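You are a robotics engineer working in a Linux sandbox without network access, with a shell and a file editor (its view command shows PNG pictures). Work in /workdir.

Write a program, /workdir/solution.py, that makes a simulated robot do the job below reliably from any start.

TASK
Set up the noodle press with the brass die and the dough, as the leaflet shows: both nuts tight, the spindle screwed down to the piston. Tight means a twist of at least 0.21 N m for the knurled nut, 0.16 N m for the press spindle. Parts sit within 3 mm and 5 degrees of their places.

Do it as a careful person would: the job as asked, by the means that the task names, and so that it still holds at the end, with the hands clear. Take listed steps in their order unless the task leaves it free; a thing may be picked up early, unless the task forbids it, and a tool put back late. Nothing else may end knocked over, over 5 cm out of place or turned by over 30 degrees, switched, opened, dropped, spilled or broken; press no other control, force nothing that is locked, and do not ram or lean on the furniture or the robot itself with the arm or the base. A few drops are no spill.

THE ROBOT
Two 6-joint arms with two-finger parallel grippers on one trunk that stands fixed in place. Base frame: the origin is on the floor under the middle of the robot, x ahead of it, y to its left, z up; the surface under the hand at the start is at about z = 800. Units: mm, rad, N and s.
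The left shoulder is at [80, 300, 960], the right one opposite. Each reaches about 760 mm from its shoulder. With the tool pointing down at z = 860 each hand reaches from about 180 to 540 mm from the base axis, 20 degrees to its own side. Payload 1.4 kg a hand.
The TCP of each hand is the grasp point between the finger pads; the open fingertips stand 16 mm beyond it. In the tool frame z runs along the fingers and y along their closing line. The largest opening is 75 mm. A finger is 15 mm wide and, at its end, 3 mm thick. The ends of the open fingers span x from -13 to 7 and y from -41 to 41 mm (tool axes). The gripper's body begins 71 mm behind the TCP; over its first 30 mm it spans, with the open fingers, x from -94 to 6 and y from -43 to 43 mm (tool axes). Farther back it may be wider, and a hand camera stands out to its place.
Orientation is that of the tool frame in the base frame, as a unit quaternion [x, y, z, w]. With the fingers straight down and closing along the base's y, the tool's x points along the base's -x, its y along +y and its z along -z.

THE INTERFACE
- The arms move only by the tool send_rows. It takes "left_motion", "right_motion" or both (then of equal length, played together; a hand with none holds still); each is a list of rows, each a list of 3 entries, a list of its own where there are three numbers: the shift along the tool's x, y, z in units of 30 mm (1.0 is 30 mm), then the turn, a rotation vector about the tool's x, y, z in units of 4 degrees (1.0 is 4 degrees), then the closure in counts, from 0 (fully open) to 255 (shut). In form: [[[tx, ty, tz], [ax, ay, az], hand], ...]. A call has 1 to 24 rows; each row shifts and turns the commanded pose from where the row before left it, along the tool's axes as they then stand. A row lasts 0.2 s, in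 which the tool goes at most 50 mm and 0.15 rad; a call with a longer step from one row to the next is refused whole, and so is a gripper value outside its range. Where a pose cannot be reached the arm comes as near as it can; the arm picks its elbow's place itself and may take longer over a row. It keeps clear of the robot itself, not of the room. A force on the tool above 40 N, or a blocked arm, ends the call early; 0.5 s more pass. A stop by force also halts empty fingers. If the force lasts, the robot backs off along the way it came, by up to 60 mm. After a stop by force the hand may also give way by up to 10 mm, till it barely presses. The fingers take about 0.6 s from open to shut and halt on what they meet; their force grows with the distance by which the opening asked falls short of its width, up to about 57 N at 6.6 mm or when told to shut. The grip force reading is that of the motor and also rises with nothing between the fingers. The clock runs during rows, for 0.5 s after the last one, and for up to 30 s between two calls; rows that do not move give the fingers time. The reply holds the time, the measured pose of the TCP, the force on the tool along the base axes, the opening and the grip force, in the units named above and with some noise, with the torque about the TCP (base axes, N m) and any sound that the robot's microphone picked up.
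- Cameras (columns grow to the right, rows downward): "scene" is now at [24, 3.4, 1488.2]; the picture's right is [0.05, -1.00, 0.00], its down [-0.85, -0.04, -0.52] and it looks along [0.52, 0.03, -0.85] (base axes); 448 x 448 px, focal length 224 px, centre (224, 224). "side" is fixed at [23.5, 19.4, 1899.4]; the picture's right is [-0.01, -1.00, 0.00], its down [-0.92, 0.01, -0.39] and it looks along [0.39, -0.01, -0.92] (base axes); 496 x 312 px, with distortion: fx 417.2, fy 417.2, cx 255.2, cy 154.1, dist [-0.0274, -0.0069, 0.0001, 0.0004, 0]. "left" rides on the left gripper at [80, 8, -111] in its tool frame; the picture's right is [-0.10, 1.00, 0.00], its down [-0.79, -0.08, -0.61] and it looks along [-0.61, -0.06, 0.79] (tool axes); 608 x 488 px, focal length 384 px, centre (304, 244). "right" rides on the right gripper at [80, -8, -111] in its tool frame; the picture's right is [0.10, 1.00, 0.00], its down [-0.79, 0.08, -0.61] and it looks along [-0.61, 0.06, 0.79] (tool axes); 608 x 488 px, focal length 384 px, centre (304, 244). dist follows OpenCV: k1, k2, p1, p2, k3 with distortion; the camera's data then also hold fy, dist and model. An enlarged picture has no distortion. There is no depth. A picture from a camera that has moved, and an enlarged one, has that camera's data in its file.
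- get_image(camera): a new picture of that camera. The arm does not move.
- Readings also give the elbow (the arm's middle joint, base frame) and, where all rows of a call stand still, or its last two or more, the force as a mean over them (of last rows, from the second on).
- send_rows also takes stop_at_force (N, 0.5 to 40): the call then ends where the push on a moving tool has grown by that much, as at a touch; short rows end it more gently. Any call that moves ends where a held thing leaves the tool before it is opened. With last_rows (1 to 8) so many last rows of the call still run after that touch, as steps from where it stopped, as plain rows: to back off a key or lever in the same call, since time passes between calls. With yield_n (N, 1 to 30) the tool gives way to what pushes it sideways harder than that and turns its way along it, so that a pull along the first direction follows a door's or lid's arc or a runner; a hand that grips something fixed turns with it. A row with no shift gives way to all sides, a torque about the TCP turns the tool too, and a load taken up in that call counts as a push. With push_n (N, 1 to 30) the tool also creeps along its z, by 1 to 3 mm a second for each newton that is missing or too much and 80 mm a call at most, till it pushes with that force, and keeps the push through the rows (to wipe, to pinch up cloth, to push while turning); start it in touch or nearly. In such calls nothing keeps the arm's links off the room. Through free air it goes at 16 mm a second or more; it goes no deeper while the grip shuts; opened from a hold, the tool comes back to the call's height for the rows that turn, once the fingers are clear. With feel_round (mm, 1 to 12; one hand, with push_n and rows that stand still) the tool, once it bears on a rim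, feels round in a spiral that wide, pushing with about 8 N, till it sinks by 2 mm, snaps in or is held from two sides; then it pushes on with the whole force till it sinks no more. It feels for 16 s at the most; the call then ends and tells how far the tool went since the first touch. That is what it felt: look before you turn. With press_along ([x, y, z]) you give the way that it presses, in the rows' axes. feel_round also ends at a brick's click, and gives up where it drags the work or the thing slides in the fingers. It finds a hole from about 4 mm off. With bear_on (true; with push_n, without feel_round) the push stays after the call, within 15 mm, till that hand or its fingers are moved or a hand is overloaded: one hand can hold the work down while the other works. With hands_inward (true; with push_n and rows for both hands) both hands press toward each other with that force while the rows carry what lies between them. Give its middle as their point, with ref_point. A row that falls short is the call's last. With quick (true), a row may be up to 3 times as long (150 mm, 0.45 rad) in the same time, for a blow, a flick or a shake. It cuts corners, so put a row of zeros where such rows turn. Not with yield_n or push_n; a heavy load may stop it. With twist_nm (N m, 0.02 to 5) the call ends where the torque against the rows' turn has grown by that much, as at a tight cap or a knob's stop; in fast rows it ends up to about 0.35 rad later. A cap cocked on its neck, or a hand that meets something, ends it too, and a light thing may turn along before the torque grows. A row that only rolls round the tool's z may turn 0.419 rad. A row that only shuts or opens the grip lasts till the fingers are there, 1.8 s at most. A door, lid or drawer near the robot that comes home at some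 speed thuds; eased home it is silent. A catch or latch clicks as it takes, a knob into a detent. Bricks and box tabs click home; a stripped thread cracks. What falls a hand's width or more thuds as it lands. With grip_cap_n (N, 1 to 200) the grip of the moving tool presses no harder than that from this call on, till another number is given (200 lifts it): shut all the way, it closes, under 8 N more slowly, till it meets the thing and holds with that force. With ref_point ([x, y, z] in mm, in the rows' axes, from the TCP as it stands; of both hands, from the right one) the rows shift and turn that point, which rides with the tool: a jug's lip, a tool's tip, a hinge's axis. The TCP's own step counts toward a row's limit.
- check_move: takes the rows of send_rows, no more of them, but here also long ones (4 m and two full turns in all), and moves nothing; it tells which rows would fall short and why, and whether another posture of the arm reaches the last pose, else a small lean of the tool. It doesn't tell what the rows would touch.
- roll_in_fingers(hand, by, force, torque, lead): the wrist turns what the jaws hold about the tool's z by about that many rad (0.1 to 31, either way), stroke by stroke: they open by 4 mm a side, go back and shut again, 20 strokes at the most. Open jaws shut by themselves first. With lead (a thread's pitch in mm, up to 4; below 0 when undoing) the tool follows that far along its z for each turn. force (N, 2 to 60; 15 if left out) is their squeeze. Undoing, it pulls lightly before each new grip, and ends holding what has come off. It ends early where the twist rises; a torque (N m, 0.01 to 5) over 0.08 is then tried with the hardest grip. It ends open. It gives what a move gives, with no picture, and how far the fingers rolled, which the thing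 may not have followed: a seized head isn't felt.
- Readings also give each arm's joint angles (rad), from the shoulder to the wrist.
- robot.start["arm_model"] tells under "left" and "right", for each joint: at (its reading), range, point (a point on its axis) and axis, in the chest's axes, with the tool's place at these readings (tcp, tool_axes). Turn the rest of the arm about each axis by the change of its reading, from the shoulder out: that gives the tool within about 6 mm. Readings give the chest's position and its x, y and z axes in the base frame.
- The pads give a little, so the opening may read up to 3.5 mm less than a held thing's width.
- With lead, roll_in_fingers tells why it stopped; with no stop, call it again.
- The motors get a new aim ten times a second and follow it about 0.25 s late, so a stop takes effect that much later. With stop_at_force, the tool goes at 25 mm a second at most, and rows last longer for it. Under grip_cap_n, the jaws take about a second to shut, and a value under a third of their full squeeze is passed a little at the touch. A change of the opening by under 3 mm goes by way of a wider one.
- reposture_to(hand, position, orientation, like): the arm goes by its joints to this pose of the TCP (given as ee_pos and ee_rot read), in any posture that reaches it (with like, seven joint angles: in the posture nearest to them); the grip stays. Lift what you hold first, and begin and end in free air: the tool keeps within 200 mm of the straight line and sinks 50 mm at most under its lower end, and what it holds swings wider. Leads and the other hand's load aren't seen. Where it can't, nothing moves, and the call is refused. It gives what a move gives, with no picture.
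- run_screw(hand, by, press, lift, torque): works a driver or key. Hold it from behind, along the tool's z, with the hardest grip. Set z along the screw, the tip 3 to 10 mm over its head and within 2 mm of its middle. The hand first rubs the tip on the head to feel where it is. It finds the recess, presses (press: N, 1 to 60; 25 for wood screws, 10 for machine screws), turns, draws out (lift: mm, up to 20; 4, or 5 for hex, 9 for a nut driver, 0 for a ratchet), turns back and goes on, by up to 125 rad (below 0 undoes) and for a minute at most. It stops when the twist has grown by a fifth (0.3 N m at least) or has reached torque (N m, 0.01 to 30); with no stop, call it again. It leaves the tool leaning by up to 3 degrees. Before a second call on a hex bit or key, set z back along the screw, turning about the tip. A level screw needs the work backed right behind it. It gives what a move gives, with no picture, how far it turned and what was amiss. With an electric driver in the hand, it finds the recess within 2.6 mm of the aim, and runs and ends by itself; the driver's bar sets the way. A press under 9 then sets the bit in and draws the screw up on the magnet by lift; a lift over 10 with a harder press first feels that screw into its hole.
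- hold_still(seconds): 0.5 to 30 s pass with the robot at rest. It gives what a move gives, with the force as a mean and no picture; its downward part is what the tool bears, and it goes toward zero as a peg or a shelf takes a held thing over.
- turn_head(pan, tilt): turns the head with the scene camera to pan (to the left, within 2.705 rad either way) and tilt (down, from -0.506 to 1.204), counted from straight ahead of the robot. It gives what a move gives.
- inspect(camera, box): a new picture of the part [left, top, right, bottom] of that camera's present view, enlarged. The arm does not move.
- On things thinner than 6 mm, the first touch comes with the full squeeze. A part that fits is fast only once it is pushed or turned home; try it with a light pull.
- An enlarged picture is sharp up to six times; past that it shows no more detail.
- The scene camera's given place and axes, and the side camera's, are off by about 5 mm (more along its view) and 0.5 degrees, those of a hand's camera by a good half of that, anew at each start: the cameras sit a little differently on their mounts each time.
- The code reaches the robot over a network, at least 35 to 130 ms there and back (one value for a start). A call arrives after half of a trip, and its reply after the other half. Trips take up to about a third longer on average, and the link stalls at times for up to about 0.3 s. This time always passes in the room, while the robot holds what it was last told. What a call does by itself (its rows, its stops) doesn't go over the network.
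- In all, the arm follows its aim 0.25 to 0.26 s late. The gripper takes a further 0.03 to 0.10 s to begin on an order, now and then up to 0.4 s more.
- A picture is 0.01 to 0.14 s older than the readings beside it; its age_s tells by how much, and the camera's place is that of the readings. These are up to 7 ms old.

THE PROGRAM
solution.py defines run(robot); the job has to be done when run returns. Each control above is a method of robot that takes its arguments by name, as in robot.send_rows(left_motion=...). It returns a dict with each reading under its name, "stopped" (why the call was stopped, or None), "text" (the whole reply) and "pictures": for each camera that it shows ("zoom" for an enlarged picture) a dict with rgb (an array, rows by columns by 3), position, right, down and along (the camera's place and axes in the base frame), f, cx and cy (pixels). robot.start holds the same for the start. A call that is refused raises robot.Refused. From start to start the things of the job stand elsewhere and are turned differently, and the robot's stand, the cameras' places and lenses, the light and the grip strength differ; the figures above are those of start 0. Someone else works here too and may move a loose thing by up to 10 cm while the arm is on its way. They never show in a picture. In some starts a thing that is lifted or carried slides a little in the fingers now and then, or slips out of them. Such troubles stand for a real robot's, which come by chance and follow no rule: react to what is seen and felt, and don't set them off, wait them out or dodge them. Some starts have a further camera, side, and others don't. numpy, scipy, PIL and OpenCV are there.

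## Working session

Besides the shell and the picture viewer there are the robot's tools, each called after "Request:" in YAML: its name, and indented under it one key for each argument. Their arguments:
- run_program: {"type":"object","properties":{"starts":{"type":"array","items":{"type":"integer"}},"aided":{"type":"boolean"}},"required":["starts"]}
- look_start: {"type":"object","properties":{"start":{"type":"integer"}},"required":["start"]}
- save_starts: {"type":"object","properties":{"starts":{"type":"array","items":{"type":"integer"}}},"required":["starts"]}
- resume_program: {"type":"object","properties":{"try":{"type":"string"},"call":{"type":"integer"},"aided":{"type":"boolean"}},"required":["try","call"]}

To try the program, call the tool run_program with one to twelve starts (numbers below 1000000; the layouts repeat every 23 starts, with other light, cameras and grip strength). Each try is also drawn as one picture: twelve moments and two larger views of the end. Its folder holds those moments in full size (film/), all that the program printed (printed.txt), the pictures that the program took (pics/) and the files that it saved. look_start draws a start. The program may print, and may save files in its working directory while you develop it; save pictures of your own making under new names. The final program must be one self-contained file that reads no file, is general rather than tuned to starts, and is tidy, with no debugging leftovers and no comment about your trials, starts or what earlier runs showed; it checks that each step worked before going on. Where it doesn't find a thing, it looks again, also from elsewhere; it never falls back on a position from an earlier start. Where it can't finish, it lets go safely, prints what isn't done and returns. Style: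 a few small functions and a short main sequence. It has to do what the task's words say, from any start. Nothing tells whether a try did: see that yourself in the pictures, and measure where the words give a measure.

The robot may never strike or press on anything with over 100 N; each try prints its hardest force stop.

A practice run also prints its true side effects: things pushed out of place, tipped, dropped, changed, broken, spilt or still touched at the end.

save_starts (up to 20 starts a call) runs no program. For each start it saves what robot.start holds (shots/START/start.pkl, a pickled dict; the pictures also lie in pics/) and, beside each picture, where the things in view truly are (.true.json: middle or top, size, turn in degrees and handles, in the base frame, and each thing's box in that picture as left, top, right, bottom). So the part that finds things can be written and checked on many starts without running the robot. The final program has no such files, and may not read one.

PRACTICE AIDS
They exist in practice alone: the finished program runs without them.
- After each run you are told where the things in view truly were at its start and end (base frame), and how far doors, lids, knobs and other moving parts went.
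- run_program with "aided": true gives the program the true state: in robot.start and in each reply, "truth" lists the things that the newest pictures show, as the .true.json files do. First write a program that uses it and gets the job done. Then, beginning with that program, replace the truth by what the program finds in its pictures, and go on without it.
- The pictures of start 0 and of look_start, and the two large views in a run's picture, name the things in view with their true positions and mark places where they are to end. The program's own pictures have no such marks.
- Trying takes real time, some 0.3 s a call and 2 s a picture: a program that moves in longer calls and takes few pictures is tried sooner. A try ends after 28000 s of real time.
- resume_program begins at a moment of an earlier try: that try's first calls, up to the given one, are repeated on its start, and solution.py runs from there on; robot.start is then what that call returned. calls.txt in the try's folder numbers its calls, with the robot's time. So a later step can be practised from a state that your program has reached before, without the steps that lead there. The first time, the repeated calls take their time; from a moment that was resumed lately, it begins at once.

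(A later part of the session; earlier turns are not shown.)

```bash
cd /workdir; cat src/d_vision.py src/e_arm.py
```

```text
# ---------------------------------------------------------------- pictures

def ramp(x, low, high):
    return np.clip((x - low) / (high - low), 0, 1)


def colour_cast(rgb):
    """The tint of a wide picture, as the log gain of each channel: most bright things here are grey."""
    level = np.log(np.reshape(rgb, (-1, 3))[::5] + 8.)
    bright = level[(level.mean(1) > np.median(level)) & (level.max(1) < 5.5)]
    return np.median(np.r_[bright - bright[:, 1:2], np.zeros((100, 3))], 0).astype(np.float32)


def colour_maps(rgb, cast):
    """How well each pixel agrees with each material's colour, from 0 to 1."""
    level = np.log(cv2.GaussianBlur(rgb.astype(np.float32), (0, 0), .8) * np.exp(-cast) + 8)
    red, blue = level[..., 0] - level[..., 1], level[..., 2] - level[..., 1]
    return {'any': np.ones_like(red), 'thread': np.ones_like(red),
            'green': ramp(-red, .03, .2) * ramp(-blue, -.25, -.1),
            'brass': ramp(np.exp(level[..., 1]) * (1 - np.exp(blue)), 14, 32) * ramp(-red, -.65, -.45),
            'wood': ramp(-blue, .17, .3) * ramp(red, .1, .19) * ramp(-red, -.9, -.7),
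            'blue': ramp(blue, .1, .3) * ramp(-red, .1, .3),
            'red': cv2.dilate(ramp(red, .38, .6), np.ones((7, 7))),        # glare greys its rim
            'black': ramp(-level.max(2), -5.1, -4.4) * ramp(-abs(red - .15), -.55, -.35)
            * ramp(-blue, -.5, -.3)}


class View:
    """A picture, together with the node of the camera that took it."""

    def __init__(self, picture, camera):
        self.camera, self.rgb = camera, np.asarray(picture['rgb'])
        self.f, self.centre = picture['f'], np.array([picture['cx'], picture['cy']]) - .5
        self.size = np.array(self.rgb.shape[1::-1])
        self.cache = {}
        self.tries = []

    @cached_property
    def image(self):
        return cv2.GaussianBlur(16 * np.sqrt(self.rgb.astype(np.float32) + 12), (0, 0), .7)

    @cached_property
    def colours(self):
        return colour_maps(self.rgb, self.camera.cast)

    @cached_property
    def half(self):
        cx, cy = (self.centre + .5) / 2
        rgb = cv2.resize(self.rgb, None, fx=.5, fy=.5, interpolation=cv2.INTER_AREA)
        return View(dict(rgb=rgb, f=self.f / 2, cx=cx, cy=cy), self.camera)

    def cut(self, points):
        """The part of the picture round these points."""
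        pixels = self.project(points)
        low = np.clip(pixels.min(0) - 20, 0, self.size - 40).astype(int)
        high = np.clip(pixels.max(0) + 20, low + 40, self.size).astype(int)
        cx, cy = self.centre + .5 - low
        return View(dict(rgb=self.rgb[low[1]:high[1], low[0]:high[0]], f=self.f, cx=cx, cy=cy), self.camera)

    def project(self, points):
        seen = apply(inv(self.camera.pose()), points)
        return self.centre + self.f * seen[..., :2] / np.maximum(seen[..., 2:], 1)

    def contains(self, pixels, margin=4):
        return ((pixels > margin) & (pixels < self.size - 1 - margin)).all(-1)

    def sample(self, image, pixels):
        grid = pixels.astype(np.float32)
        return cv2.remap(image, grid[..., 0], grid[..., 1], cv2.INTER_LINEAR,
                         borderMode=cv2.BORDER_REPLICATE)

    def edge_maps(self, colour, blur):
        """For eight directions, how near each pixel is to an edge beside that colour."""
        if 'edges' not in self.cache:
            gx, gy = (cv2.Sobel(self.image, cv2.CV_32F, *d) / 8 for d in ((1, 0), (0, 1)))
            xx, xy, yy = ((a * b).sum(2) for a, b in ((gx, gx), (gx, gy), (gy, gy)))
            slope = np.array([np.sqrt(abs(xx * c * c + 2 * xy * c * s + yy * s * s)) for c, s in
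                              np.float32([(np.cos(a), np.sin(a)) for a in np.arange(8) * np.pi / 8])])
            slope = (slope - 1.5 * np.roll(slope, 4, 0) - .8).clip(0)
            self.cache['edges'] = slope / (slope + 6)
        if (colour, blur) not in self.cache:
            beside = .2 + .8 * cv2.dilate(self.colours[colour], np.ones((5, 5)))
            maps = np.array([cv2.GaussianBlur(m * beside, (0, 0), blur) for m in self.cache['edges']])
            maps[:, [0, -1]] = maps[:, :, [0, -1]] = 0
            self.cache[colour, blur] = np.minimum(maps * np.hypot(blur, 1.2), 1).astype(np.float16)
        return self.cache[colour, blur]

    def support(self, edges, pixels, blur):
        """The mean edge response for each of many placings (pixels: placings, points, 2)."""
        u, v = np.moveaxis(np.clip(pixels + .5, 0, self.size - 1).astype(int), -1, 0)
        way = np.round(np.arctan2(edges.normal[:, 1], edges.normal[:, 0]) * 8 / np.pi).astype(int) % 8
        total = 0.
        for colour in set(edges.colour):
            own = edges.colour == colour
            total += self.edge_maps(colour, blur)[way[own], v[:, own], u[:, own]].sum(1, dtype=float)
        return total / len(way)

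    def nearest_edges(self, edges, reach):
        """Searches across the model's edges: the offset to a real edge, and its strength."""
        steps = np.arange(-reach - 3, reach + 3.01, .5)
        across = edges.pixel[:, None] + steps[:, None] * edges.normal[:, None]
        along = edges.normal[:, None, ::-1] * (1, -1)
        profile = sum(self.sample(self.image, across + k * along) for k in (-1.2, 0, 1.2)) / 3
        slope = norm(profile[:, 5:-3] - profile[:, 3:-5])[:, 1:-1]
        beside = np.zeros(across.shape[:2])
        for colour in set(edges.colour):
            own = edges.colour == colour
            beside[own] = self.sample(self.colours[colour], across[own])
        beside = .2 + .8 * np.maximum(beside[:, 1:-11], beside[:, 11:-1])
        left, middle, right, steps = slope[:, :-2], slope[:, 1:-1], slope[:, 2:], steps[6:-6]
        strength = ramp(middle, 2, 10) * beside * (middle > left) * (middle >= right)
        merit = strength * np.minimum(middle, 40) ** .5 * np.exp(-2 * (steps / reach) ** 2)
        best = np.arange(len(merit)), merit.argmax(1)
        bend = np.minimum(left[best] - 2 * middle[best] + right[best], -1e-6)
        return steps[best[1]] + np.clip((left[best] - right[best]) / bend / 4, -.3, .3), strength[best]


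class Edges:
    """The points of some parts' edges that a view should show."""

    def __init__(self, view, parts, others=(), most=None):
        eye = view.camera.pose()[:3, 3]
        bodies = [(body.solids, body.pose()) for body in (*parts, *others)]
        rows, colour, owner = [], [], []
        for index, (solids, T) in enumerate(bodies[:len(parts)]):
            sharp = view.f > 2 * norm(T[:3, 3] - eye)           # a thread then has no plain outline
            for solid in solids:
                for edge in () if sharp and solid.colour == 'thread' else solid.edges(apply(inv(T), eye)):
                    rows.append(np.c_[apply(T, edge[:, :3]), edge[:, 3:] @ T[:3, :3].T,
                                      np.full(len(edge), len(rows))])
                    colour += [solid.colour] * len(edge)
                    owner += [index] * len(edge)
        rows = np.vstack(rows)
        shown = np.flatnonzero(view.contains(view.project(rows[:, :3])))
        for solids, T in bodies:
            start = apply(inv(T), rows[shown, :3])
            way = apply(inv(T), eye) - start
            length = norm(way)
            free = np.ones(len(shown), bool)
            for solid in solids:
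                if solid.distance(apply(inv(T), eye)) > 0:
                    free &= ~solid.blocks(start, way / length[:, None], length)
            shown = shown[free]
        if most:
            shown = shown[::len(shown) // most + 1]
        self.parts, self.point, self.group = parts, rows[shown, :3], rows[shown, 6].astype(int)
        self.colour, self.owner = np.array(colour)[shown], np.array(owner)[shown]
        self.pixel = view.project(self.point)
        tangent = view.project(self.point + .1 * rows[shown, 3:6]) - self.pixel
        self.stretch = 10 * norm(tangent)                       # pixels per mm along the edge
        self.normal = tangent[:, ::-1] * (-1, 1) / (norm(tangent)[:, None] + 1e-9)
        self.scale = view.f / norm(self.point - eye)            # pixels per mm

    def swelling(self):
        """How far each edge would shift if its part were a little larger than its model."""
        columns = np.zeros((len(self.point), len(self.parts)))
        for index in set(self.owner):
            own = self.owner == index
            outward = self.pixel[own] - self.pixel[own].mean(0)
            columns[own, index] = (self.normal[own] * outward).sum(1) / (norm(outward).mean() + 1)
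        return .4 * self.scale[:, None] * columns

    def jacobian(self, view):
        """How each pixel (points, 2) moves with the belief's state."""
        T = view.camera.pose()
        seen = apply(inv(T), self.point)
        rate = (T[:3, :2].T - (seen[:, :2] / seen[:, 2:])[..., None] * T[:3, 2]) \
            * (view.f / seen[:, 2])[:, None, None]
        twist = np.concatenate([rate, np.cross((self.point - ORIGIN)[:, None], rate)], 2)
        relative = np.array([part.jacobian() for part in self.parts]) - view.camera.jacobian()
        return twist @ relative[self.owner]


def anneal(view, edges, J):
    """A random search, coarse to fine, for the state that lays the edges on the picture's."""
    _, gain, basis = np.linalg.svd(J.reshape(-1, J.shape[2]), full_matrices=False)
    gain /= np.sqrt(len(J))
    basis, gain = basis[gain > .3], gain[gain > .3]
    if not len(gain):
        return np.zeros(J.shape[2])
    J = (J @ basis.T).reshape(-1, len(gain)).T.astype(np.float32)
    random = np.random.default_rng(0)
    blurs = [b for b in (8, 5, 3) if gain[0] > 2 * b] + [1.8, 1.]
    tries = 1.2 * random.normal(size=(6000 if gain[0] > 6 else 1500, len(gain)))
    for blur in np.repeat(blurs, 2):
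        pixels = edges.pixel + (tries @ J).reshape(len(tries), -1, 2)
        merit = 150 * view.support(edges, pixels, blur) - (tries ** 2).sum(1) / 2
        best = tries[np.argsort(-merit)[:50]]
        jitter = np.minimum(.6 * blur / gain, .6) * random.uniform(.2, 1.3, (1200, 1))
        tries = np.r_[best, np.repeat(best, 24, 0) + jitter * random.normal(size=jitter.shape)]
    return best[0] @ basis


def align(view, parts, others, root):
    """The state that best explains a picture, given the root of its covariance: the shares of all
    edges and of the first part's that match, the change of state, and the information gained."""
    belief = view.camera.belief
    before, edges = belief.values(), Edges(view, parts, others, most=160)
    if len(edges.point) < 16:
        return 0., 0., None, None
    state, growth = anneal(view, edges, edges.jacobian(view) @ root), np.zeros(len(parts))
    for reach in (4, 3, 2.5, 2, 2):
        belief.set(before, root @ state)
        edges = Edges(view, parts, others)
        if len(edges.point) < 16:
            belief.set(before)
            return 0., 0., None, None
        slack, sizes = np.hypot(.3, .15 * edges.scale), edges.swelling()      # the models' own error
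        edges.pixel += edges.normal * (sizes @ growth)[:, None]
        reach += round(2 * np.median(slack) - .8)
        offset, strength = view.nearest_edges(edges, reach)
        match = strength / (1 + (offset / (.35 * reach)) ** 2) ** 2
        fellows = np.bincount(edges.group, match)[edges.group]
        weight = match / (.5 / np.minimum(edges.stretch, 1) + .5 * fellows * slack ** 2)
        rates = (edges.normal[:, :, None] * edges.jacobian(view)).sum(1)
        J, offset = rates @ root, offset + sizes @ growth + rates @ root @ state
        grow = np.linalg.solve(weight * sizes.T @ sizes + np.eye(len(parts)), weight * sizes.T)
        weighted = weight * rates.T - (weight * rates.T) @ sizes @ grow
        state = np.linalg.solve(root.T @ weighted @ J + np.eye(len(state)), root.T @ weighted @ offset)
        growth = grow @ (offset - J @ state)
    belief.set(before)
    view.tries.append((edges, match, state))
    own = match[edges.owner == 0]
    return match.mean(), own.sum() / max(len(own), 16), root @ state, weighted @ rates


def leeway(view, part, stray):
    """The root of the covariance that a part adds by straying; from afar its depth cannot be told."""
    ray = apply(inv(part.pose()), view.camera.pose()[:3, 3])
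    seen = np.eye(3) - np.outer(ray, ray) / (ray @ ray) * (norm(ray) > 300 and stray[2] > 0)
    return np.eye(len(part.belief.cov))[:, part.slots] @ part.freedom() @ block_diag(seen, np.eye(3)) * stray


def fit(view, parts, others=(), need=.25, stray=np.zeros(6)):
    """Corrects the belief by one picture, unless fewer edges match than needed. A poor match is tried
    again, allowing for twice the errors and for the first part having strayed, then for the stand too.
    Returns the share of the first part's edges that matched."""
    belief = view.camera.belief
    root = prior = belief.root()
    share, own, change, information = align(view, parts, others, root)
    loose = [leeway(view, parts[0], stray)] * int(min(share, own) < .45)
    loose += [np.c_[loose[0], leeway(view, part, spread(5, 0, 0, 5))]
              for part in parts if part.kind == 'stand' and share < .33]
    for extra in loose:
        second = align(view, parts, others, np.c_[2 * prior, extra])
        if second[0] + second[1] > share + own + .12:
            share, own, change, information = second
            root = np.c_[prior, extra]
    view.result = share, own, change
    if share < need:
        return 0.
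    belief.set(belief.values(), change)
    belief.cov = root @ np.linalg.solve(root.T @ information @ root + np.eye(root.shape[1]), root.T)
    if parts[0].kind == 'spindle':
        fit_thread(view, parts[0])
    return own


def fit_thread(view, spindle):
    """Corrects the belief by where the spindle's thread shows, which is known by its pitch."""
    belief, T, eye = spindle.belief, spindle.pose(), view.camera.pose()[:3, 3]
    side = np.cross(T[:3, 2], eye - T[:3, 3])
    if view.f * norm(side) < 1.2 * norm(eye - T[:3, 3]) ** 2:
        return
    side /= norm(side)
    heights, steps = np.arange(0, 68, .5), np.arange(-30, 30.1, .25)
    pixels = view.project(apply(T, heights[:, None] * UP)[:, None] + steps[:, None] * side)
    strip = view.sample(view.image, pixels).mean(2)
    rows, offsets = [], []
    for first in range(2, 96, 13):
        band = slice(first, first + 40)
        waves = [abs(np.hanning(40) * np.exp(2j * np.pi * heights[band] / pitch) @ strip[band]) / 10
                 for pitch in (THREADS['spindle'][0], 10)]
        stripes = ramp(waves[0] - .5 * waves[1], 2, 8) * view.contains(pixels[band]).all(0)
        across = abs(np.arange(-10, 10.1, .25))
        score = np.convolve(stripes, np.where(across < 7, 1, -1) / 55, 'same')
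        if score.max() > .5:
            offsets.append(steps[score > score.max() - .08].mean())
            point = apply(T, heights[band].mean() * UP)
            rows.append(np.r_[side, np.cross(point - ORIGIN, side)]
                        @ (spindle.jacobian() - view.camera.jacobian()))
    view.result += (np.round(offsets, 1),)
    agree = abs(offsets - np.median(offsets or [0])) < 2.5
    if agree.sum() > max(1, len(rows) / 2):
        J, offsets = np.array(rows)[agree], np.array(offsets)[agree]
        gain = belief.cov @ J.T @ inv(J @ belief.cov @ J.T + .5 * np.eye(len(J)))
        belief.set(belief.values(), gain @ offsets)
        belief.cov -= gain @ J @ belief.cov

# ---------------------------------------------------------------- the arms

JOINTS = [0, 1, 3, 4, 5, 6]
FRICTION = np.array([6, 24, 18, 22, 18, 16]) * 1e-3     # how far each joint trails its aim
PLAY = np.full(6, .12 * DEG)                            # what the calibration leaves unexplained
PARKED = np.array([-.5, -.45, 1.95, 1.15, .82, -1.65])  # aside, the camera toward the middle


class Arm:
    """One arm: its kinematics, its estimated errors, and the rows that move it."""

    def __init__(self, robot, belief, name):
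        self.robot, self.belief, self.name = robot, belief, name
        self.side = 1 if name == 'left' else -1
        model, chest = robot.start['arm_model'][name], robot.start['chest position']
        self.home, self.range = np.array(model['at'])[JOINTS], np.array(model['range'])[JOINTS]
        self.points = np.array(model['point'])[JOINTS] + chest
        self.axes = np.array(model['axis'])[JOINTS]
        self.axes /= norm(self.axes)[:, None]
        self.tool = frame(np.add(model['tcp'], chest), rot(rotvec(np.transpose(model['tool_axes']))))
        self.value = np.zeros(18)                       # per joint: zero error, sag, play
        belief.add(self, np.r_[np.array([1, 2, 2, 3, 3, 3]) * DEG, np.full(6, .002), PLAY])
        self.q, self.closure, self.held = self.home, 0, None
        self.checked, self.adrift = False, False
        self.leads = np.array([-FRICTION, FRICTION])    # aim less reading, going down and going up
        self.read(robot.start)
        self.aim, self.parked = self.chain(np.array([self.q, PARKED]))[0]
        self.mount = inv(self.aim) @ camera_pose(robot.start['pictures'][name])
        self.camera = Node(belief, self, self.mount, spread(2, 2.5, .3, .3))
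        self.camera.cast = colour_cast(robot.start['pictures'][name]['rgb'])
        fingers = Node(belief, self, np.eye(4), spread(.3, .5))
        fingers.kind, fingers.solids = 'fingers', finger_outline(self.opening)
        fit(View(robot.start['pictures'][name], self.camera), [fingers])

    def chain(self, q):
        """The tool's pose and the joints' points and axes, for one or many sets of angles."""
        turn = (np.atleast_2d(q) - self.home)[:, :, None, None]
        T, points, axes = np.tile(np.eye(4), (len(turn), 1, 1)), [], []
        for j, (point, axis) in enumerate(zip(self.points, self.axes)):
            points.append(T[:, :3, :3] @ point + T[:, :3, 3])
            axes.append(T[:, :3, :3] @ axis)
            K, link = np.cross(np.eye(3), axis), np.tile(np.eye(4), (len(turn), 1, 1))
            link[:, :3, :3] += np.sin(turn[:, j]) * K + (1 - np.cos(turn[:, j])) * (K @ K)
            link[:, :3, 3] = point - link[:, :3, :3] @ point
            T = T @ link
        result = T @ self.tool, np.stack(points, 1), np.stack(axes, 1)
        return result if np.ndim(q) == 2 else [item[0] for item in result]

    def load(self, q):
        """Roughly the torque of the arm's own weight on each joint, N m."""
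        _, points, axes = self.chain(q)
        arms = points[..., None, 1:, :] - points[..., :, None, :]
        masses = np.triu(np.tile([.5, 1., .8, .5, .6], (6, 1)))
        return .0098 * (np.cross(arms, -UP) * axes[..., None, :] * masses[..., None]).sum((-1, -2))

    def true(self, q):
        return q + self.value[:6] + self.value[6:12] * self.load(q) + self.value[12:]

    def solve(self, poses, start=None):
        """The angles that give these poses, and by how much they fall short."""
        poses = np.reshape(poses, (-1, 4, 4))
        q = np.tile(self.home if start is None else start, (len(poses), 1))
        if start is None:
            dx, dy = (poses[:, :2, 3] - 120 * poses[:, :2, 2] - self.points[0, :2]).T
            q[:, 0] = np.arctan2(dy, dx) * self.axes[0, 2]
        for _ in range(25):
            T, points, axes = self.chain(q)
            miss = np.c_[poses[:, :3, 3] - T[:, :3, 3],
                         200 * rotvec(poses[:, :3, :3] @ np.swapaxes(T[:, :3, :3], 1, 2))]
            if norm(miss).max() < .01:
                break
            J = np.concatenate([np.cross(axes, T[:, None, :3, 3] - points), 200 * axes], 2)
            step = np.linalg.solve(J @ np.swapaxes(J, 1, 2) + 30 * np.eye(6), J @ miss[..., None])[..., 0]
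            q = np.clip(q + step / np.maximum(abs(step).max(1, keepdims=True) / .5, 1), *self.range.T)
        return q, norm(miss)

    def angles(self, poses, start=None):
        """The readings at which the tool truly has these poses, and the room left to the limits."""
        q, miss = self.solve(poses, start)
        q = 2 * q - self.true(q)
        low = np.maximum(self.range[:, 0], [-9, -9, .45, -9, .25, -9])
        high = np.minimum(self.range[:, 1], [9, 9, 2.7, 1.47, 2.9, 9])
        return q, np.where(miss < .5, np.minimum(q - low, high - q).min(1), -1)

    @staticmethod
    def changed(value, change):
        return value + change

    def pose(self):
        if self.cached[0] is not self.value:
            self.cached = self.value, self.chain(self.true(self.q))
        return self.cached[1][0]

    def corners(self):
        return np.vstack([solid.corners for solid in self.solids])

    def jacobian(self):
        self.pose()
        _, points, axes = self.cached[1]
        twists = np.c_[np.cross(axes, ORIGIN - points), axes].T
        J = np.zeros((6, len(self.belief.cov)))
        J[:, self.slots] = np.c_[twists, twists * self.load(self.q), twists]
        return J

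    def locate(self, reading, joints=None):
        """Takes in a reading of the tool's pose and, if given, the coarser one of the joints."""
        q = self.solve(reading, self.q)[0][0]
        if joints is not None:
            T, points, axes = self.chain(q)
            J = np.c_[np.cross(axes, T[:3, 3] - points), 70 * axes]
            q = q + np.linalg.solve(J @ J.T / 150 ** 2 + np.eye(6), np.array(joints)[JOINTS] - q)
        keep = np.exp(-abs(q - self.q) / .2 - 1e-3)
        self.belief.loosen(self.slots[12:], np.diag(PLAY * np.sqrt(1 - keep ** 2)), keep)
        self.q, self.value, self.cached = q, self.value * np.r_[np.ones(12), keep], (None, None)

    def read(self, reply):
        def own(key):
            return np.array(reply[f'{self.name}_{key}'], float)
        self.locate(frame(own('ee_pos'), Rotation.from_quat(own('ee_rot')).as_matrix()), own('joint angles'))
        self.force, self.torque = own('ft_force'), own('ft_torque')
        self.opening = float(own('opening'))
        self.solids = hand_solids(round(self.opening))

    def rows_to(self, aims):
        """Rows that lead the commanded pose through these poses, in steps that are allowed."""
        rows, passed = [], [self.aim]
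        for aim in aims:
            start = passed[-1]
            whole = inv(start) @ aim
            count = int(max(norm(whole[:3, 3]) / 48, norm(rotvec(whole[:3, :3])) / .145)) + 1
            for k in range(1, count + 1):
                passed.append(between(start, aim, k / count))
                step = inv(passed[-2]) @ passed[-1]
                rows.append([(step[:3, 3] / 30).tolist(), (rotvec(step[:3, :3]) / (4 * DEG)).tolist(),
                             int(self.closure)])
        return rows, passed

    def send(self, aims, **options):
        """Plays commanded poses, one a row. Returns why the arm stopped early, or None."""
        rows, passed = self.rows_to(aims)
        for first in range(0, len(rows), 24):
            reply = self.robot.send_rows(**{self.name + '_motion': rows[first:first + 24]}, **options)
            self.read(reply)
            self.aim = passed[min(first + 24, len(rows))]
            stopped = reply['stopped'] or ('out of reach' if 'out of reach' in reply['text'] else None)
            if stopped:
                break
        if stopped or self.adrift:
            self.resync()
        if self.held and self.closure == 255 and (self.opening < 6 or 'left the tool' in str(stopped)):
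            part, self.held = self.held, None
            part.parent = None
            raise Failed(f'the {part.name} slipped out')
        return stopped

    def follow(self, path, rest=2, free=True, **options):
        """Moves along joint angles, one set a row, each joint led by what its friction takes.
        A move in free air also teaches how much that is."""
        aims, start, way = [], self.q, np.zeros(6)
        for step, q in zip(np.diff([start, *path], axis=0), path):
            way = np.clip(way + step / .004, -1, 1)
            lead = self.leads.mean(0) + way * np.ptp(self.leads, axis=0) / 2
            aims.append(np.clip(q + lead, self.range[:, 0] + .01, self.range[:, 1] - .01))
        stopped = self.send(self.chain(np.array(aims + aims[-1:] * rest))[0], **options)
        if free and not stopped:
            way = np.where(abs(way) == 1, way, np.sign(self.q - start) * (abs(self.q - start) > .006))
            self.leads += .4 * (way == [[-1], [1]]) * (aims[-1] - self.q - self.leads).clip(-.03, .03)
            half = np.clip(np.ptp(self.leads, axis=0) / 2, .6 * FRICTION, 1.8 * FRICTION)
            self.leads = self.leads.mean(0).clip(-.015, .015) + np.array([-half, half])
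            if abs(path[-1] - self.q).max() > .025:
                self.resync()
        return stopped

    def sweep(self, stations, speed=40., **options):
        """Moves through sets of joint angles, easing in and out; speed is in mm a row."""
        stations = np.vstack([self.q, stations])
        poses = self.chain(stations)[0]
        turns = norm(rotvec(poses[1:, :3, :3] @ np.swapaxes(poses[:-1, :3, :3], 1, 2)))
        lengths = np.maximum(norm(np.diff(poses[:, :3, 3], axis=0)), 330 * turns) + 1e-6
        marks = np.r_[0, np.cumsum(lengths)]
        count = int(marks[-1] / speed) + 2
        pace = np.cumsum(np.minimum(np.minimum(np.arange(count), np.arange(count)[::-1]) + .7, 2))
        path = np.array([np.interp(pace / pace[-1] * marks[-1], marks, q) for q in stations.T]).T
        return self.follow(path, **options)

    def glide(self, goal, speed=15., **options):
        """Moves the tool straight to a pose, or as near as the joints allow."""
        start = self.pose()
        count = int(norm(goal[:3, 3] - start[:3, 3]) / 25) + 1
        path, _ = self.angles([between(start, goal, k / count) for k in range(1, count + 1)], self.q)
        return self.sweep(path, speed, **options)

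    def above(self, q, height):
        """These readings with the fingertips higher by the shoulder alone."""
        T, points, axes = self.chain(q)
        return q + np.eye(6)[1] * height / np.cross(axes[1], apply(T, TIP) - points[1])[2]

    def rise(self, height, speed=8., **options):
        """Moves up or down by the shoulder alone; friction keeps the other joints where they are."""
        path = np.linspace(self.q, self.above(self.q, height), int(abs(height) / speed) + 2)
        return self.follow(path[1:], **options)

    def nudge(self, change):
        """Shifts some joints a little. They stick and slip, so each backs off and comes in anew."""
        goal, back = self.q + change, -.022 * np.sign(abs(change))
        return self.follow([goal + back, goal + back, goal + back / 2, goal])

    def wiggle(self, centre, radius):
        """Circles the wrist round some readings while the shoulder keeps pressing, so that a held
        part finds its seat."""
        middle = self.solve(self.aim, self.q)[0][0]
        middle[3:5] = (centre + self.leads.mean(0))[3:5]
        row = np.arange(1, 25)[:, None]
        size = np.interp(row, [0, 2, 15, 23], [0, 1, 1, 0]) * (FRICTION + radius / 185)
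        circle = np.eye(6)[3] * np.cos(row * np.pi / 4) + np.eye(6)[4] * np.sin(row * np.pi / 4)
        self.send(self.chain(middle + size * circle)[0])

    def resync(self):
        """Gives the arm an absolute aim where it stands. Rows only add to the aim, which a stop
        or a pose near the joints' limits shifts unseen."""
        self.aim = self.chain(self.q + self.leads.mean(0))[0]
        try:
            self.read(self.robot.reposture_to(
                hand=self.name, position=self.aim[:3, 3].tolist(), like=np.insert(self.q, 2, 0).tolist(),
                orientation=Rotation.from_matrix(self.aim[:3, :3]).as_quat().tolist()))
            self.adrift = False
        except self.robot.Refused:                      # too near the body; once more after the next move
            self.adrift = True

    def grip(self, opening, force=200):
        self.closure = round(255 * (1 - np.clip(opening / 75, 0, 1)))
        self.send([self.aim], grip_cap_n=force)

    def offset(self, tool, points):
        """By how much some points of the tool would miss their places in the pose `tool` if the
        shoulder alone lowered it, and the turns of the other joints that would mend that."""
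        goal, q = apply(tool, points), self.true(self.q)
        for _ in range(3):
            q = self.above(q, (goal - apply(self.chain(q)[0], points))[:, 2].mean())
        T, pivots, axes = self.chain(q)
        miss = (goal - apply(T, points)) * (1, 1, .4)
        rates = (np.cross(axes[:, None], apply(T, points) - pivots[:, None]) * (1, 1, .4)).reshape(6, -1)
        rates -= np.outer(rates[:, 2::3].sum(1) / rates[1, 2::3].sum(), rates[1])
        rates[[0, 2, 5]] *= len(points) > 1
        change = np.linalg.solve(rates @ rates.T + 100 * np.eye(6), rates @ miss.ravel())
        return norm(miss).max(), change, abs(change) * norm(rates) / np.sqrt(len(points))

    def line_up(self, tool, points, tolerance):
        """Sets the arm so that the shoulder alone would lower some points of the tool to their goal."""
        level = apply(self.pose(), TIP)[2]
        for attempt in range(9):
            miss, change, effect = self.offset(tool, points)
            if miss < tolerance * (1 + .1 * attempt):
                break
            q = self.q + change.clip(-.08, .08) * (effect >= min(.5 * tolerance, effect.max()))
            sunk = level - apply(self.chain(self.true(q))[0], TIP)[2]
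            if self.nudge((self.above(q, sunk) if abs(sunk) > 3 else q) - self.q):
                break


def camera_pose(picture):
    axes = np.c_[picture['right'], picture['down'], picture['along']]
    return frame(picture['position'], rot(rotvec(axes)))


def leaning(azimuth, lean):
    """The tool pointing down and, by `lean`, toward `azimuth`; the fingers close level."""
    return rot(azimuth * UP) @ rot([0, np.pi - lean, 0])
```

```bash
cd /workdir; cat src/f_cell.py src/g_find.py
```

```text
# ---------------------------------------------------------------- the work cell

SIGHT = np.array([-.36, 0, .93])        # a hand camera's line of sight clear of the fingers
SEEN = .15                              # the share of its edges that a part shows at the least


class Cell:
    """The robot, the things before it, and the ways to see them and to move among them."""

    def __init__(self, robot):
        self.robot, self.belief = robot, Belief()
        self.lenses, self.busy, self.absent = robot.start['pictures'], None, set()
        self.footing = []                   # points where things have stood, so on the table
        self.table = Node(self.belief, None, raised(np.eye(4), TABLE), spread(0, 1.5))
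        self.arms = [Arm(robot, self.belief, name) for name in ('left', 'right')]
        self.parts = {name: Part(self.belief, name, name.replace('second ', ''))
                      for name in (*SHAPES, 'second nut')}
        self.parts['trunk'].put(self.table, self.table.pose() @ turned(np.pi / 2), np.zeros(6))
        robot.turn_head(pan=0., tilt=1.)
        picture = robot.get_image(camera='scene')['pictures']['scene']
        self.head = Node(self.belief, None, camera_pose(picture), spread(4, 6, .5, .5))
        self.head.cast = colour_cast(picture['rgb'])

    def known(self, but=()):
        return [part for part in self.parts.values() if part.known and part not in but]

    def view(self, arm=None, points=None):
        """A picture from a hand or the head, enlarged to hold the points if any are given."""
        name, camera = (arm.name, arm.camera) if arm else ('scene', self.head)
        if points is None:
            picture = self.robot.get_image(camera=name)['pictures'][name]
            camera.cast = .7 * camera.cast + .3 * colour_cast(picture['rgb'])
        else:
            lens, seen = self.lenses[name], apply(inv(camera.pose()), points)
            size = np.array(lens['rgb'].shape[1::-1])
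            pixels = size / 2 + lens['f'] * seen[:, :2] / np.maximum(seen[:, 2:], 1)
            half = size / 2 * np.clip(((np.ptp(pixels, axis=0) + 16) / size).max(), 1 / 6, 1)
            middle = np.clip((pixels.min(0) + pixels.max(0)) / 2, half, size - half)
            box = np.r_[np.ceil(middle - half), middle + half].astype(int).tolist()
            picture = self.robot.inspect(camera=name, box=box)['pictures']['zoom']
        if arm:
            arm.locate(camera_pose(picture) @ inv(arm.mount))
        return View(picture, camera)

    def mosaic(self):
        """A sharp picture of the work area, put together from close-ups by the head."""
        lens = self.lenses['scene']
        size = np.array(lens['rgb'].shape[1::-1])
        seen = apply(inv(self.head.pose()), [(x, y, TABLE) for x in (170, 760) for y in (-530, 530)])
        pixels = np.clip(size / 2 + lens['f'] * seen[:, :2] / seen[:, 2:], 0, size)
        side = size // 5
        count = np.ceil(np.ptp(pixels, axis=0) / side).clip(1, 5).astype(int)
        first = np.clip((pixels.min(0) + pixels.max(0) - count * side) / 2, 0, size - count * side).astype(int)
        corners = [[first + side * (i, j) for i in range(count[0])] for j in range(count[1])]
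        tiles = [[self.robot.inspect(camera='scene', box=np.r_[c, c + side].tolist())['pictures']['zoom']
                  for c in row] for row in corners]
        rgb = np.vstack([np.hstack([tile['rgb'] for tile in row]) for row in tiles])
        return View(dict(tiles[0][0], rgb=rgb), self.head)

    def match(self, view, parts, need=.2, stray=np.zeros(6)):
        return fit(view, list(dict.fromkeys(parts)), self.known(but=parts) + self.arms, need, stray)

    def look(self, arm, *parts, stray=np.zeros(6)):
        """Corrects the belief by a hand's picture of these parts; tells whether the first was there."""
        return self.match(self.view(arm), parts, stray=stray) >= SEEN

    def press(self):
        """The stand and what is on it."""
        stand = self.parts['stand']
        return [part for part in self.parts.values() if stand in (part, part.parent)]

    def gaps(self, points, ignore=()):
        """How far each point is from the nearest thing."""
        gaps = np.full(points.shape[:-1], 85.)
        bodies = [(part, part.pose()) for part in self.known(but=ignore)]
        for part, pose in bodies + [(arm, arm.parked) for arm in self.arms if arm not in ignore]:
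            local, corners = apply(inv(pose), points), part.corners()
            near = ((local > corners.min(0) - 100) & (local < corners.max(0) + 100)).all(-1)
            for solid in part.solids if near.any() else ():
                margin = 45 * (part in self.arms)           # the robot keeps its arms apart
                gaps[near] = np.minimum(gaps[near], solid.distance(local[near]) - margin)
        return gaps

    def clearance(self, arm, q, opening, ignore=(), load=True):
        """For each set of readings, the least gap between the arm with its load and the rest."""
        tool, joints, _ = arm.chain(arm.true(q))
        balls = hand_balls(opening, arm.side)
        if arm.held and load:
            corners = apply(arm.held.value, arm.held.corners())
            balls = np.r_[balls, np.c_[corners, np.ones(len(corners))]]
        links = [joints[:, 4], joints[:, 3]] + [joints[:, 3] + k * (joints[:, 2] - joints[:, 3])
                                                for k in (.25, .5)]
        points = np.concatenate([apply(tool, balls[:, :3]), np.stack(links, 1)], 1)
        if not load:                                # at work the fingers may be just above things
            points[:, :32, 2] += np.tile([10, 8, 5, 2, 0, 0, 0, 0], 4)
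        gaps = np.minimum(self.gaps(points, (arm, arm.held, *ignore)), points[..., 2] - self.table.pose()[2, 3])
        return (gaps - np.r_[balls[:, 3], np.full(len(links), 45)]).min(1)

    def vantage(self, arm, middle, distance, like=None, ignore=()):
        """Readings, near to `like`, from which the hand's camera has a free view of a point."""
        turns = [leaning(azimuth, lean) for lean in UPRIGHT for azimuth in AZIMUTHS]
        tools = np.array([frame(middle - R @ (distance * SIGHT + arm.mount[:3, 3]), R) for R in turns])
        q, room = arm.angles(tools)
        if room.max() <= 0:
            raise Failed(f'the {arm.name} hand cannot reach')
        q, eyes = q[room > 0], apply(tools[room > 0], arm.mount[None, :3, 3])
        sight = self.gaps(middle + np.linspace(.1, .9, 17)[:, None] * (eyes - middle), (arm, arm.held, *ignore))
        cost = norm(q - (arm.q if like is None else like)) + (12 - sight.min(1)).clip(0) / 15 \
            + (30 - self.clearance(arm, q, arm.opening)).clip(0) / 8
        return q[cost.argmin()]

    def route(self, arm, goal):
        """The best of some ways over and round things to these readings."""
        best = np.inf, None
        for rise, fall, fold in np.ndindex(5, 5, 3):
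            up = np.eye(6)[1] * -.15
            stations = np.array([arm.q, arm.q + rise * up, goal + fall * up, goal])
            stations[1:3, 1:3] += fold * np.array([-.2, .2])
            path = np.vstack([np.linspace(a, b, n, endpoint=False) for a, b, n in
                              zip(stations, stations[1:], (5, 16, 5))] + [goal])
            steps = norm(np.diff(arm.chain(path)[0][:, :3, 3], axis=0))
            if steps.sum() > best[0] or ((path < arm.range[:, 0]) | (path > arm.range[:, 1])).any():
                continue
            gaps = self.clearance(arm, path, arm.opening)
            cost = steps.sum() + steps @ (35 - np.minimum(gaps[1:], gaps[:-1])).clip(0) ** 2 / 30
            if cost < best[0] and gaps.min() >= min(3, gaps[0] - 1, gaps[-1] - 1):
                best = cost, path
        if best[1] is None:
            raise Failed(f'the {arm.name} hand finds no free way')
        return best[1][1:]

    def travel(self, arm, goal, speed=40.):
        path, arm.adrift = self.route(arm, goal), True
        stopped = arm.sweep(path, speed)
        if stopped == 'out of reach':
            arm.sweep(self.route(arm, goal), speed)
        elif stopped:
            raise Failed(f'the {arm.name} hand was stopped on its way')

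    def park(self, arm):
        """Takes an arm aside, to where its camera watches the press."""
        q = PARKED + np.random.default_rng(0).uniform(-1, 1, (6000, 6)) * (.2, .2, .3, .25, .5, .3)
        cost, tools = norm(q - PARKED) / 8, arm.chain(arm.true(q))[0]
        if self.parts['stand'].known:
            seen = apply(inv(tools), [apply(self.parts['stand'].pose(), 170 * UP)])[:, 0]
            sight = seen - arm.mount[:3, 3]
            cost += norm(sight / norm(sight)[:, None] - (-.28, 0, .96)) - norm(seen).clip(max=350) / 1500
        if norm(q[cost.argmin()] - arm.q) > .25:
            self.travel(arm, q[cost.argmin()])
        arm.parked = arm.pose()
        if self.busy is arm:
            self.busy = None

    def watch(self, arm, part, place, stray=np.zeros(6)):
        """Corrects the belief by a close-up, from a hand or the head, of a part and its place."""
        points = np.r_[apply(part.pose(), part.corners()), [place]]
        points = np.r_[points + 18, points - 18]
        return self.match(self.view(arm, points), [part, *self.press()], stray=stray) >= SEEN

    def use(self, arm):
        """Clears the other arm away; an arm's first job is to look at the stand, to learn its errors."""
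        other, stand = self.arms[arm is self.arms[0]], self.parts['stand']
        if self.busy is not arm:
            self.park(other)
            self.look(other, *self.press())
        self.busy = arm
        if not arm.checked:
            dx, dy, _ = stand.pose()[:3, 3] - arm.points[0]
            like = frame(stand.pose()[:3, 3] + 250 * UP, leaning(np.arctan2(dy, dx), 35 * DEG))
            like = arm.solve(like @ frame(-200 * UP))[0][0]
            self.travel(arm, self.vantage(arm, stand.middle(), 380, like, self.press()))
            if not self.look(arm, *self.press()):
                raise Failed('the stand is not where it was')
            arm.checked = True


# ---------------------------------------------------------------- finding things

FOUND = .3                              # the share of its edges that shows that a thing is there
SEARCH_ORDER = ('stand', 'leaflet', 'block', 'spindle', 'yoke', 'die', 'board', 'piston', 'nut', 'second nut',
                'barrel', 'spare die', 'dough')


def ground(cell, points, thing):
    """The points set down on the table, or on the flat thing that a thing would stand on there."""
    points = points * (1, 1, 0) + cell.table.pose()[:3, 3]
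    heights = np.zeros(len(points))
    for part in cell.known():
        if part.kind in ('stand', 'block', 'board') and thing.kind in GRIPS:
            over = part.solids[0].distance(apply(inv(part.pose()), points + 4 * UP)) < -3
            heights[over] = part.solids[0].corners[:, 2].max()
    return points + heights[:, None] * UP


def candidates(cell, view, part, rests):
    """Poses on the table at which a part's edges find support in a view, the best first."""
    body, large = part.solids[0], part.kind == 'leaflet'
    steps = np.arange(-60, 60, 8 if large else 3)
    spots = np.array([(x, y, 0) for x in (np.arange(590, 951, 120) if large else np.arange(230, 711, 120))
                      for y in range(-480, 481, 120)])[:, None] + [(x, y, 0.) for x in steps for y in steps]
    colour = cv2.dilate(view.colours[body.colour], np.ones((7, 7)))
    part.parent, found = None, []
    for patch in [ground(cell, patch, part) for patch in spots]:
        anchor = patch.mean(0)
        patch = patch[cell.gaps(patch + 9 * UP, [cell.parts['block']] * (part.kind == 'spindle')) > 4]
        for rest in rests if len(patch) else ():
            pixels = view.project(patch + apply(rest, body.corners).mean(0))
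            likely = patch[view.contains(pixels, 12) & (view.sample(colour, pixels[None])[0] > .4)]
            if len(likely):
                model = Part(Belief(), part.name, part.kind)
                model.value = frame(anchor) @ rest
                edges = Edges(view, [model], most=70)
                if len(edges.point) >= 16:
                    support = view.support(edges, view.project(edges.point + (likely - anchor)[:, None]), 1.8)
                    for _ in range(1 if len(rests) > 1 else 4):
                        best = likely[support.argmax()]
                        found.append((support.max(), frame(best) @ rest))
                        support[norm(likely - best) < 15] = 0
    return [pose for _, pose in sorted(found, key=lambda item: -item[0])]


def suppose(cell, part, pose):
    """Takes a part to rest near this pose."""
    sigma = spread(3, 0, 2 * (part.kind == 'spindle'), 4 * (part.kind in RESTS))
    part.put(cell.table, pose, sigma if tilt(pose) < 1 else np.array([3, .5, 3, 0, 6 * DEG, 0]))


def close_up(view, part):
    return view.cut(apply(part.pose(), part.corners()))


def plausible(cell, view, part):
    """From 0 to 1: a thing stands out by its colour, is neither inside nor wholly behind another,
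    and was not missed there."""
    body, block = part.solids[0], cell.parts['block']
    weight = .7 ** sum(norm(part.middle() - spot) < 20 for spot in part.missed)
    if part.kind == 'spindle' and tilt(part.pose()) < 1:                    # it stands only in its block
        if block.known and norm((part.pose() - block.pose())[:2, 3]) < 12:
            return 1.
        weight *= .65
    core = body.corners - body.corners.mean(0)
    points = apply(part.pose(), body.corners - np.array([1, .6, .2, -.6])[:, None, None] * core)
    if cell.gaps(points[:3], [part]).min() < -3:
        return 0.
    pixels = view.project(points[1:])
    pixels[2] += 14 * view.f / 1000 * np.sign(pixels[2] - pixels[1])
    colour = view.sample(view.colours[body.colour], pixels)
    contrast = 1 if body.colour == 'any' else colour[:2].mean() - colour[2].mean()
    if body.colour == 'red':                                                # a red cloth is wider
        around = view.project(points[0, 0] + ring(0, 50, 0)[:, :3])
        weight *= 1 - ramp(view.sample(view.colours['red'], around[None]).mean(), .05, .2)
    view.tries.append(contrast)
    shown, whole = (len(Edges(view, [part], others).point) for others in (cell.known(but=[part]), []))
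    return weight * ramp(contrast, -.1, .35) * ramp(shown / (whole + 1), .1, .7)


def search(cell, view, part, rests):
    """Looks for a part all over the table. Returns the best match's share of edges and its pose."""
    best, tried, others = (0., frame()), [], cell.known(but=[part]) + cell.arms
    for pose in candidates(cell, view.half if view.f > 700 else view, part, rests)[:600]:
        if len(tried) == 30 or (len(tried) > 2 and best[0] > .5):
            break
        if all(norm(pose[:3, 3] - other) > 12 for other in tried):
            suppose(cell, part, pose)
            if plausible(cell, view, part) > .3:
                tried.append(pose[:3, 3])
                part.loosen(spread(3, 0) * (tilt(pose) < 1))
                _, share, change, _ = align(close_up(view, part), [part], others, cell.belief.root())
                if share > best[0]:
                    part.value = part.changed(part.value, change[part.slots])
                    best = max(best, (share * plausible(cell, view, part), part.pose()), key=lambda item: item[0])
    return best


def locate(cell, view, part):
    """Finds a part in a view: where it was, else upright anywhere, else toppled."""
    before = part.value
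    if part.known:
        part.loosen(spread(.5, 0, 0, .3) * (tilt(part.pose()) < 1))
        if cell.match(close_up(view, part), [part], max(FOUND, .7 * part.share)):
            return True
    share, pose = search(cell, view, part, RESTS.get(part.kind, [frame()]))
    if part.kind in TOPPLED and share < .5:
        other = search(cell, view, part, TOPPLED[part.kind])
        share, pose = other if other[0] > share * (1.4 if share > FOUND else 1) else (share, pose)
    if part.kind == 'stand' and before[:3, 0] @ pose[:3, 0] < 0:     # keep its ends apart
        pose = pose @ turned(np.pi)
    suppose(cell, part, pose)
    part.share = share
    if share < FOUND or not cell.match(close_up(view, part), [part]):
        part.parent = None
    else:
        cell.footing += list(apply(part.pose(), part.corners()[::5] / 5)[:, :2])
    return part.known


def survey(cell):
    """With both arms aside, finds all that is on the table."""
    for arm in cell.arms:
        cell.park(arm)
    view = cell.mosaic()
    for name in SEARCH_ORDER:
        part = cell.parts[name]
        if part.parent in (None, cell.table) and part.kind not in cell.absent:
            if not locate(cell, cell.view() if name == 'leaflet' else view, part) and part.kind not in SEATS:
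                cell.absent.add(part.kind)
    cell.absent.discard('stand')
    if not cell.parts['stand'].known:
        raise Failed('the stand cannot be found')


def look_around(cell, part):
    """Looks for a part with the hands' cameras, which see what is hidden from the head."""
    stand = cell.parts['stand'].pose()[:3, 3]
    for arm in cell.arms:
        cell.use(arm)
        for point in (stand * (1.25, 1.25, 1), np.array([380, 330 * arm.side, TABLE])):
            cell.travel(arm, cell.vantage(arm, point, 340))
            if locate(cell, cell.view(arm), part):
                return
    raise Failed(f'the {part.name} cannot be found')
```

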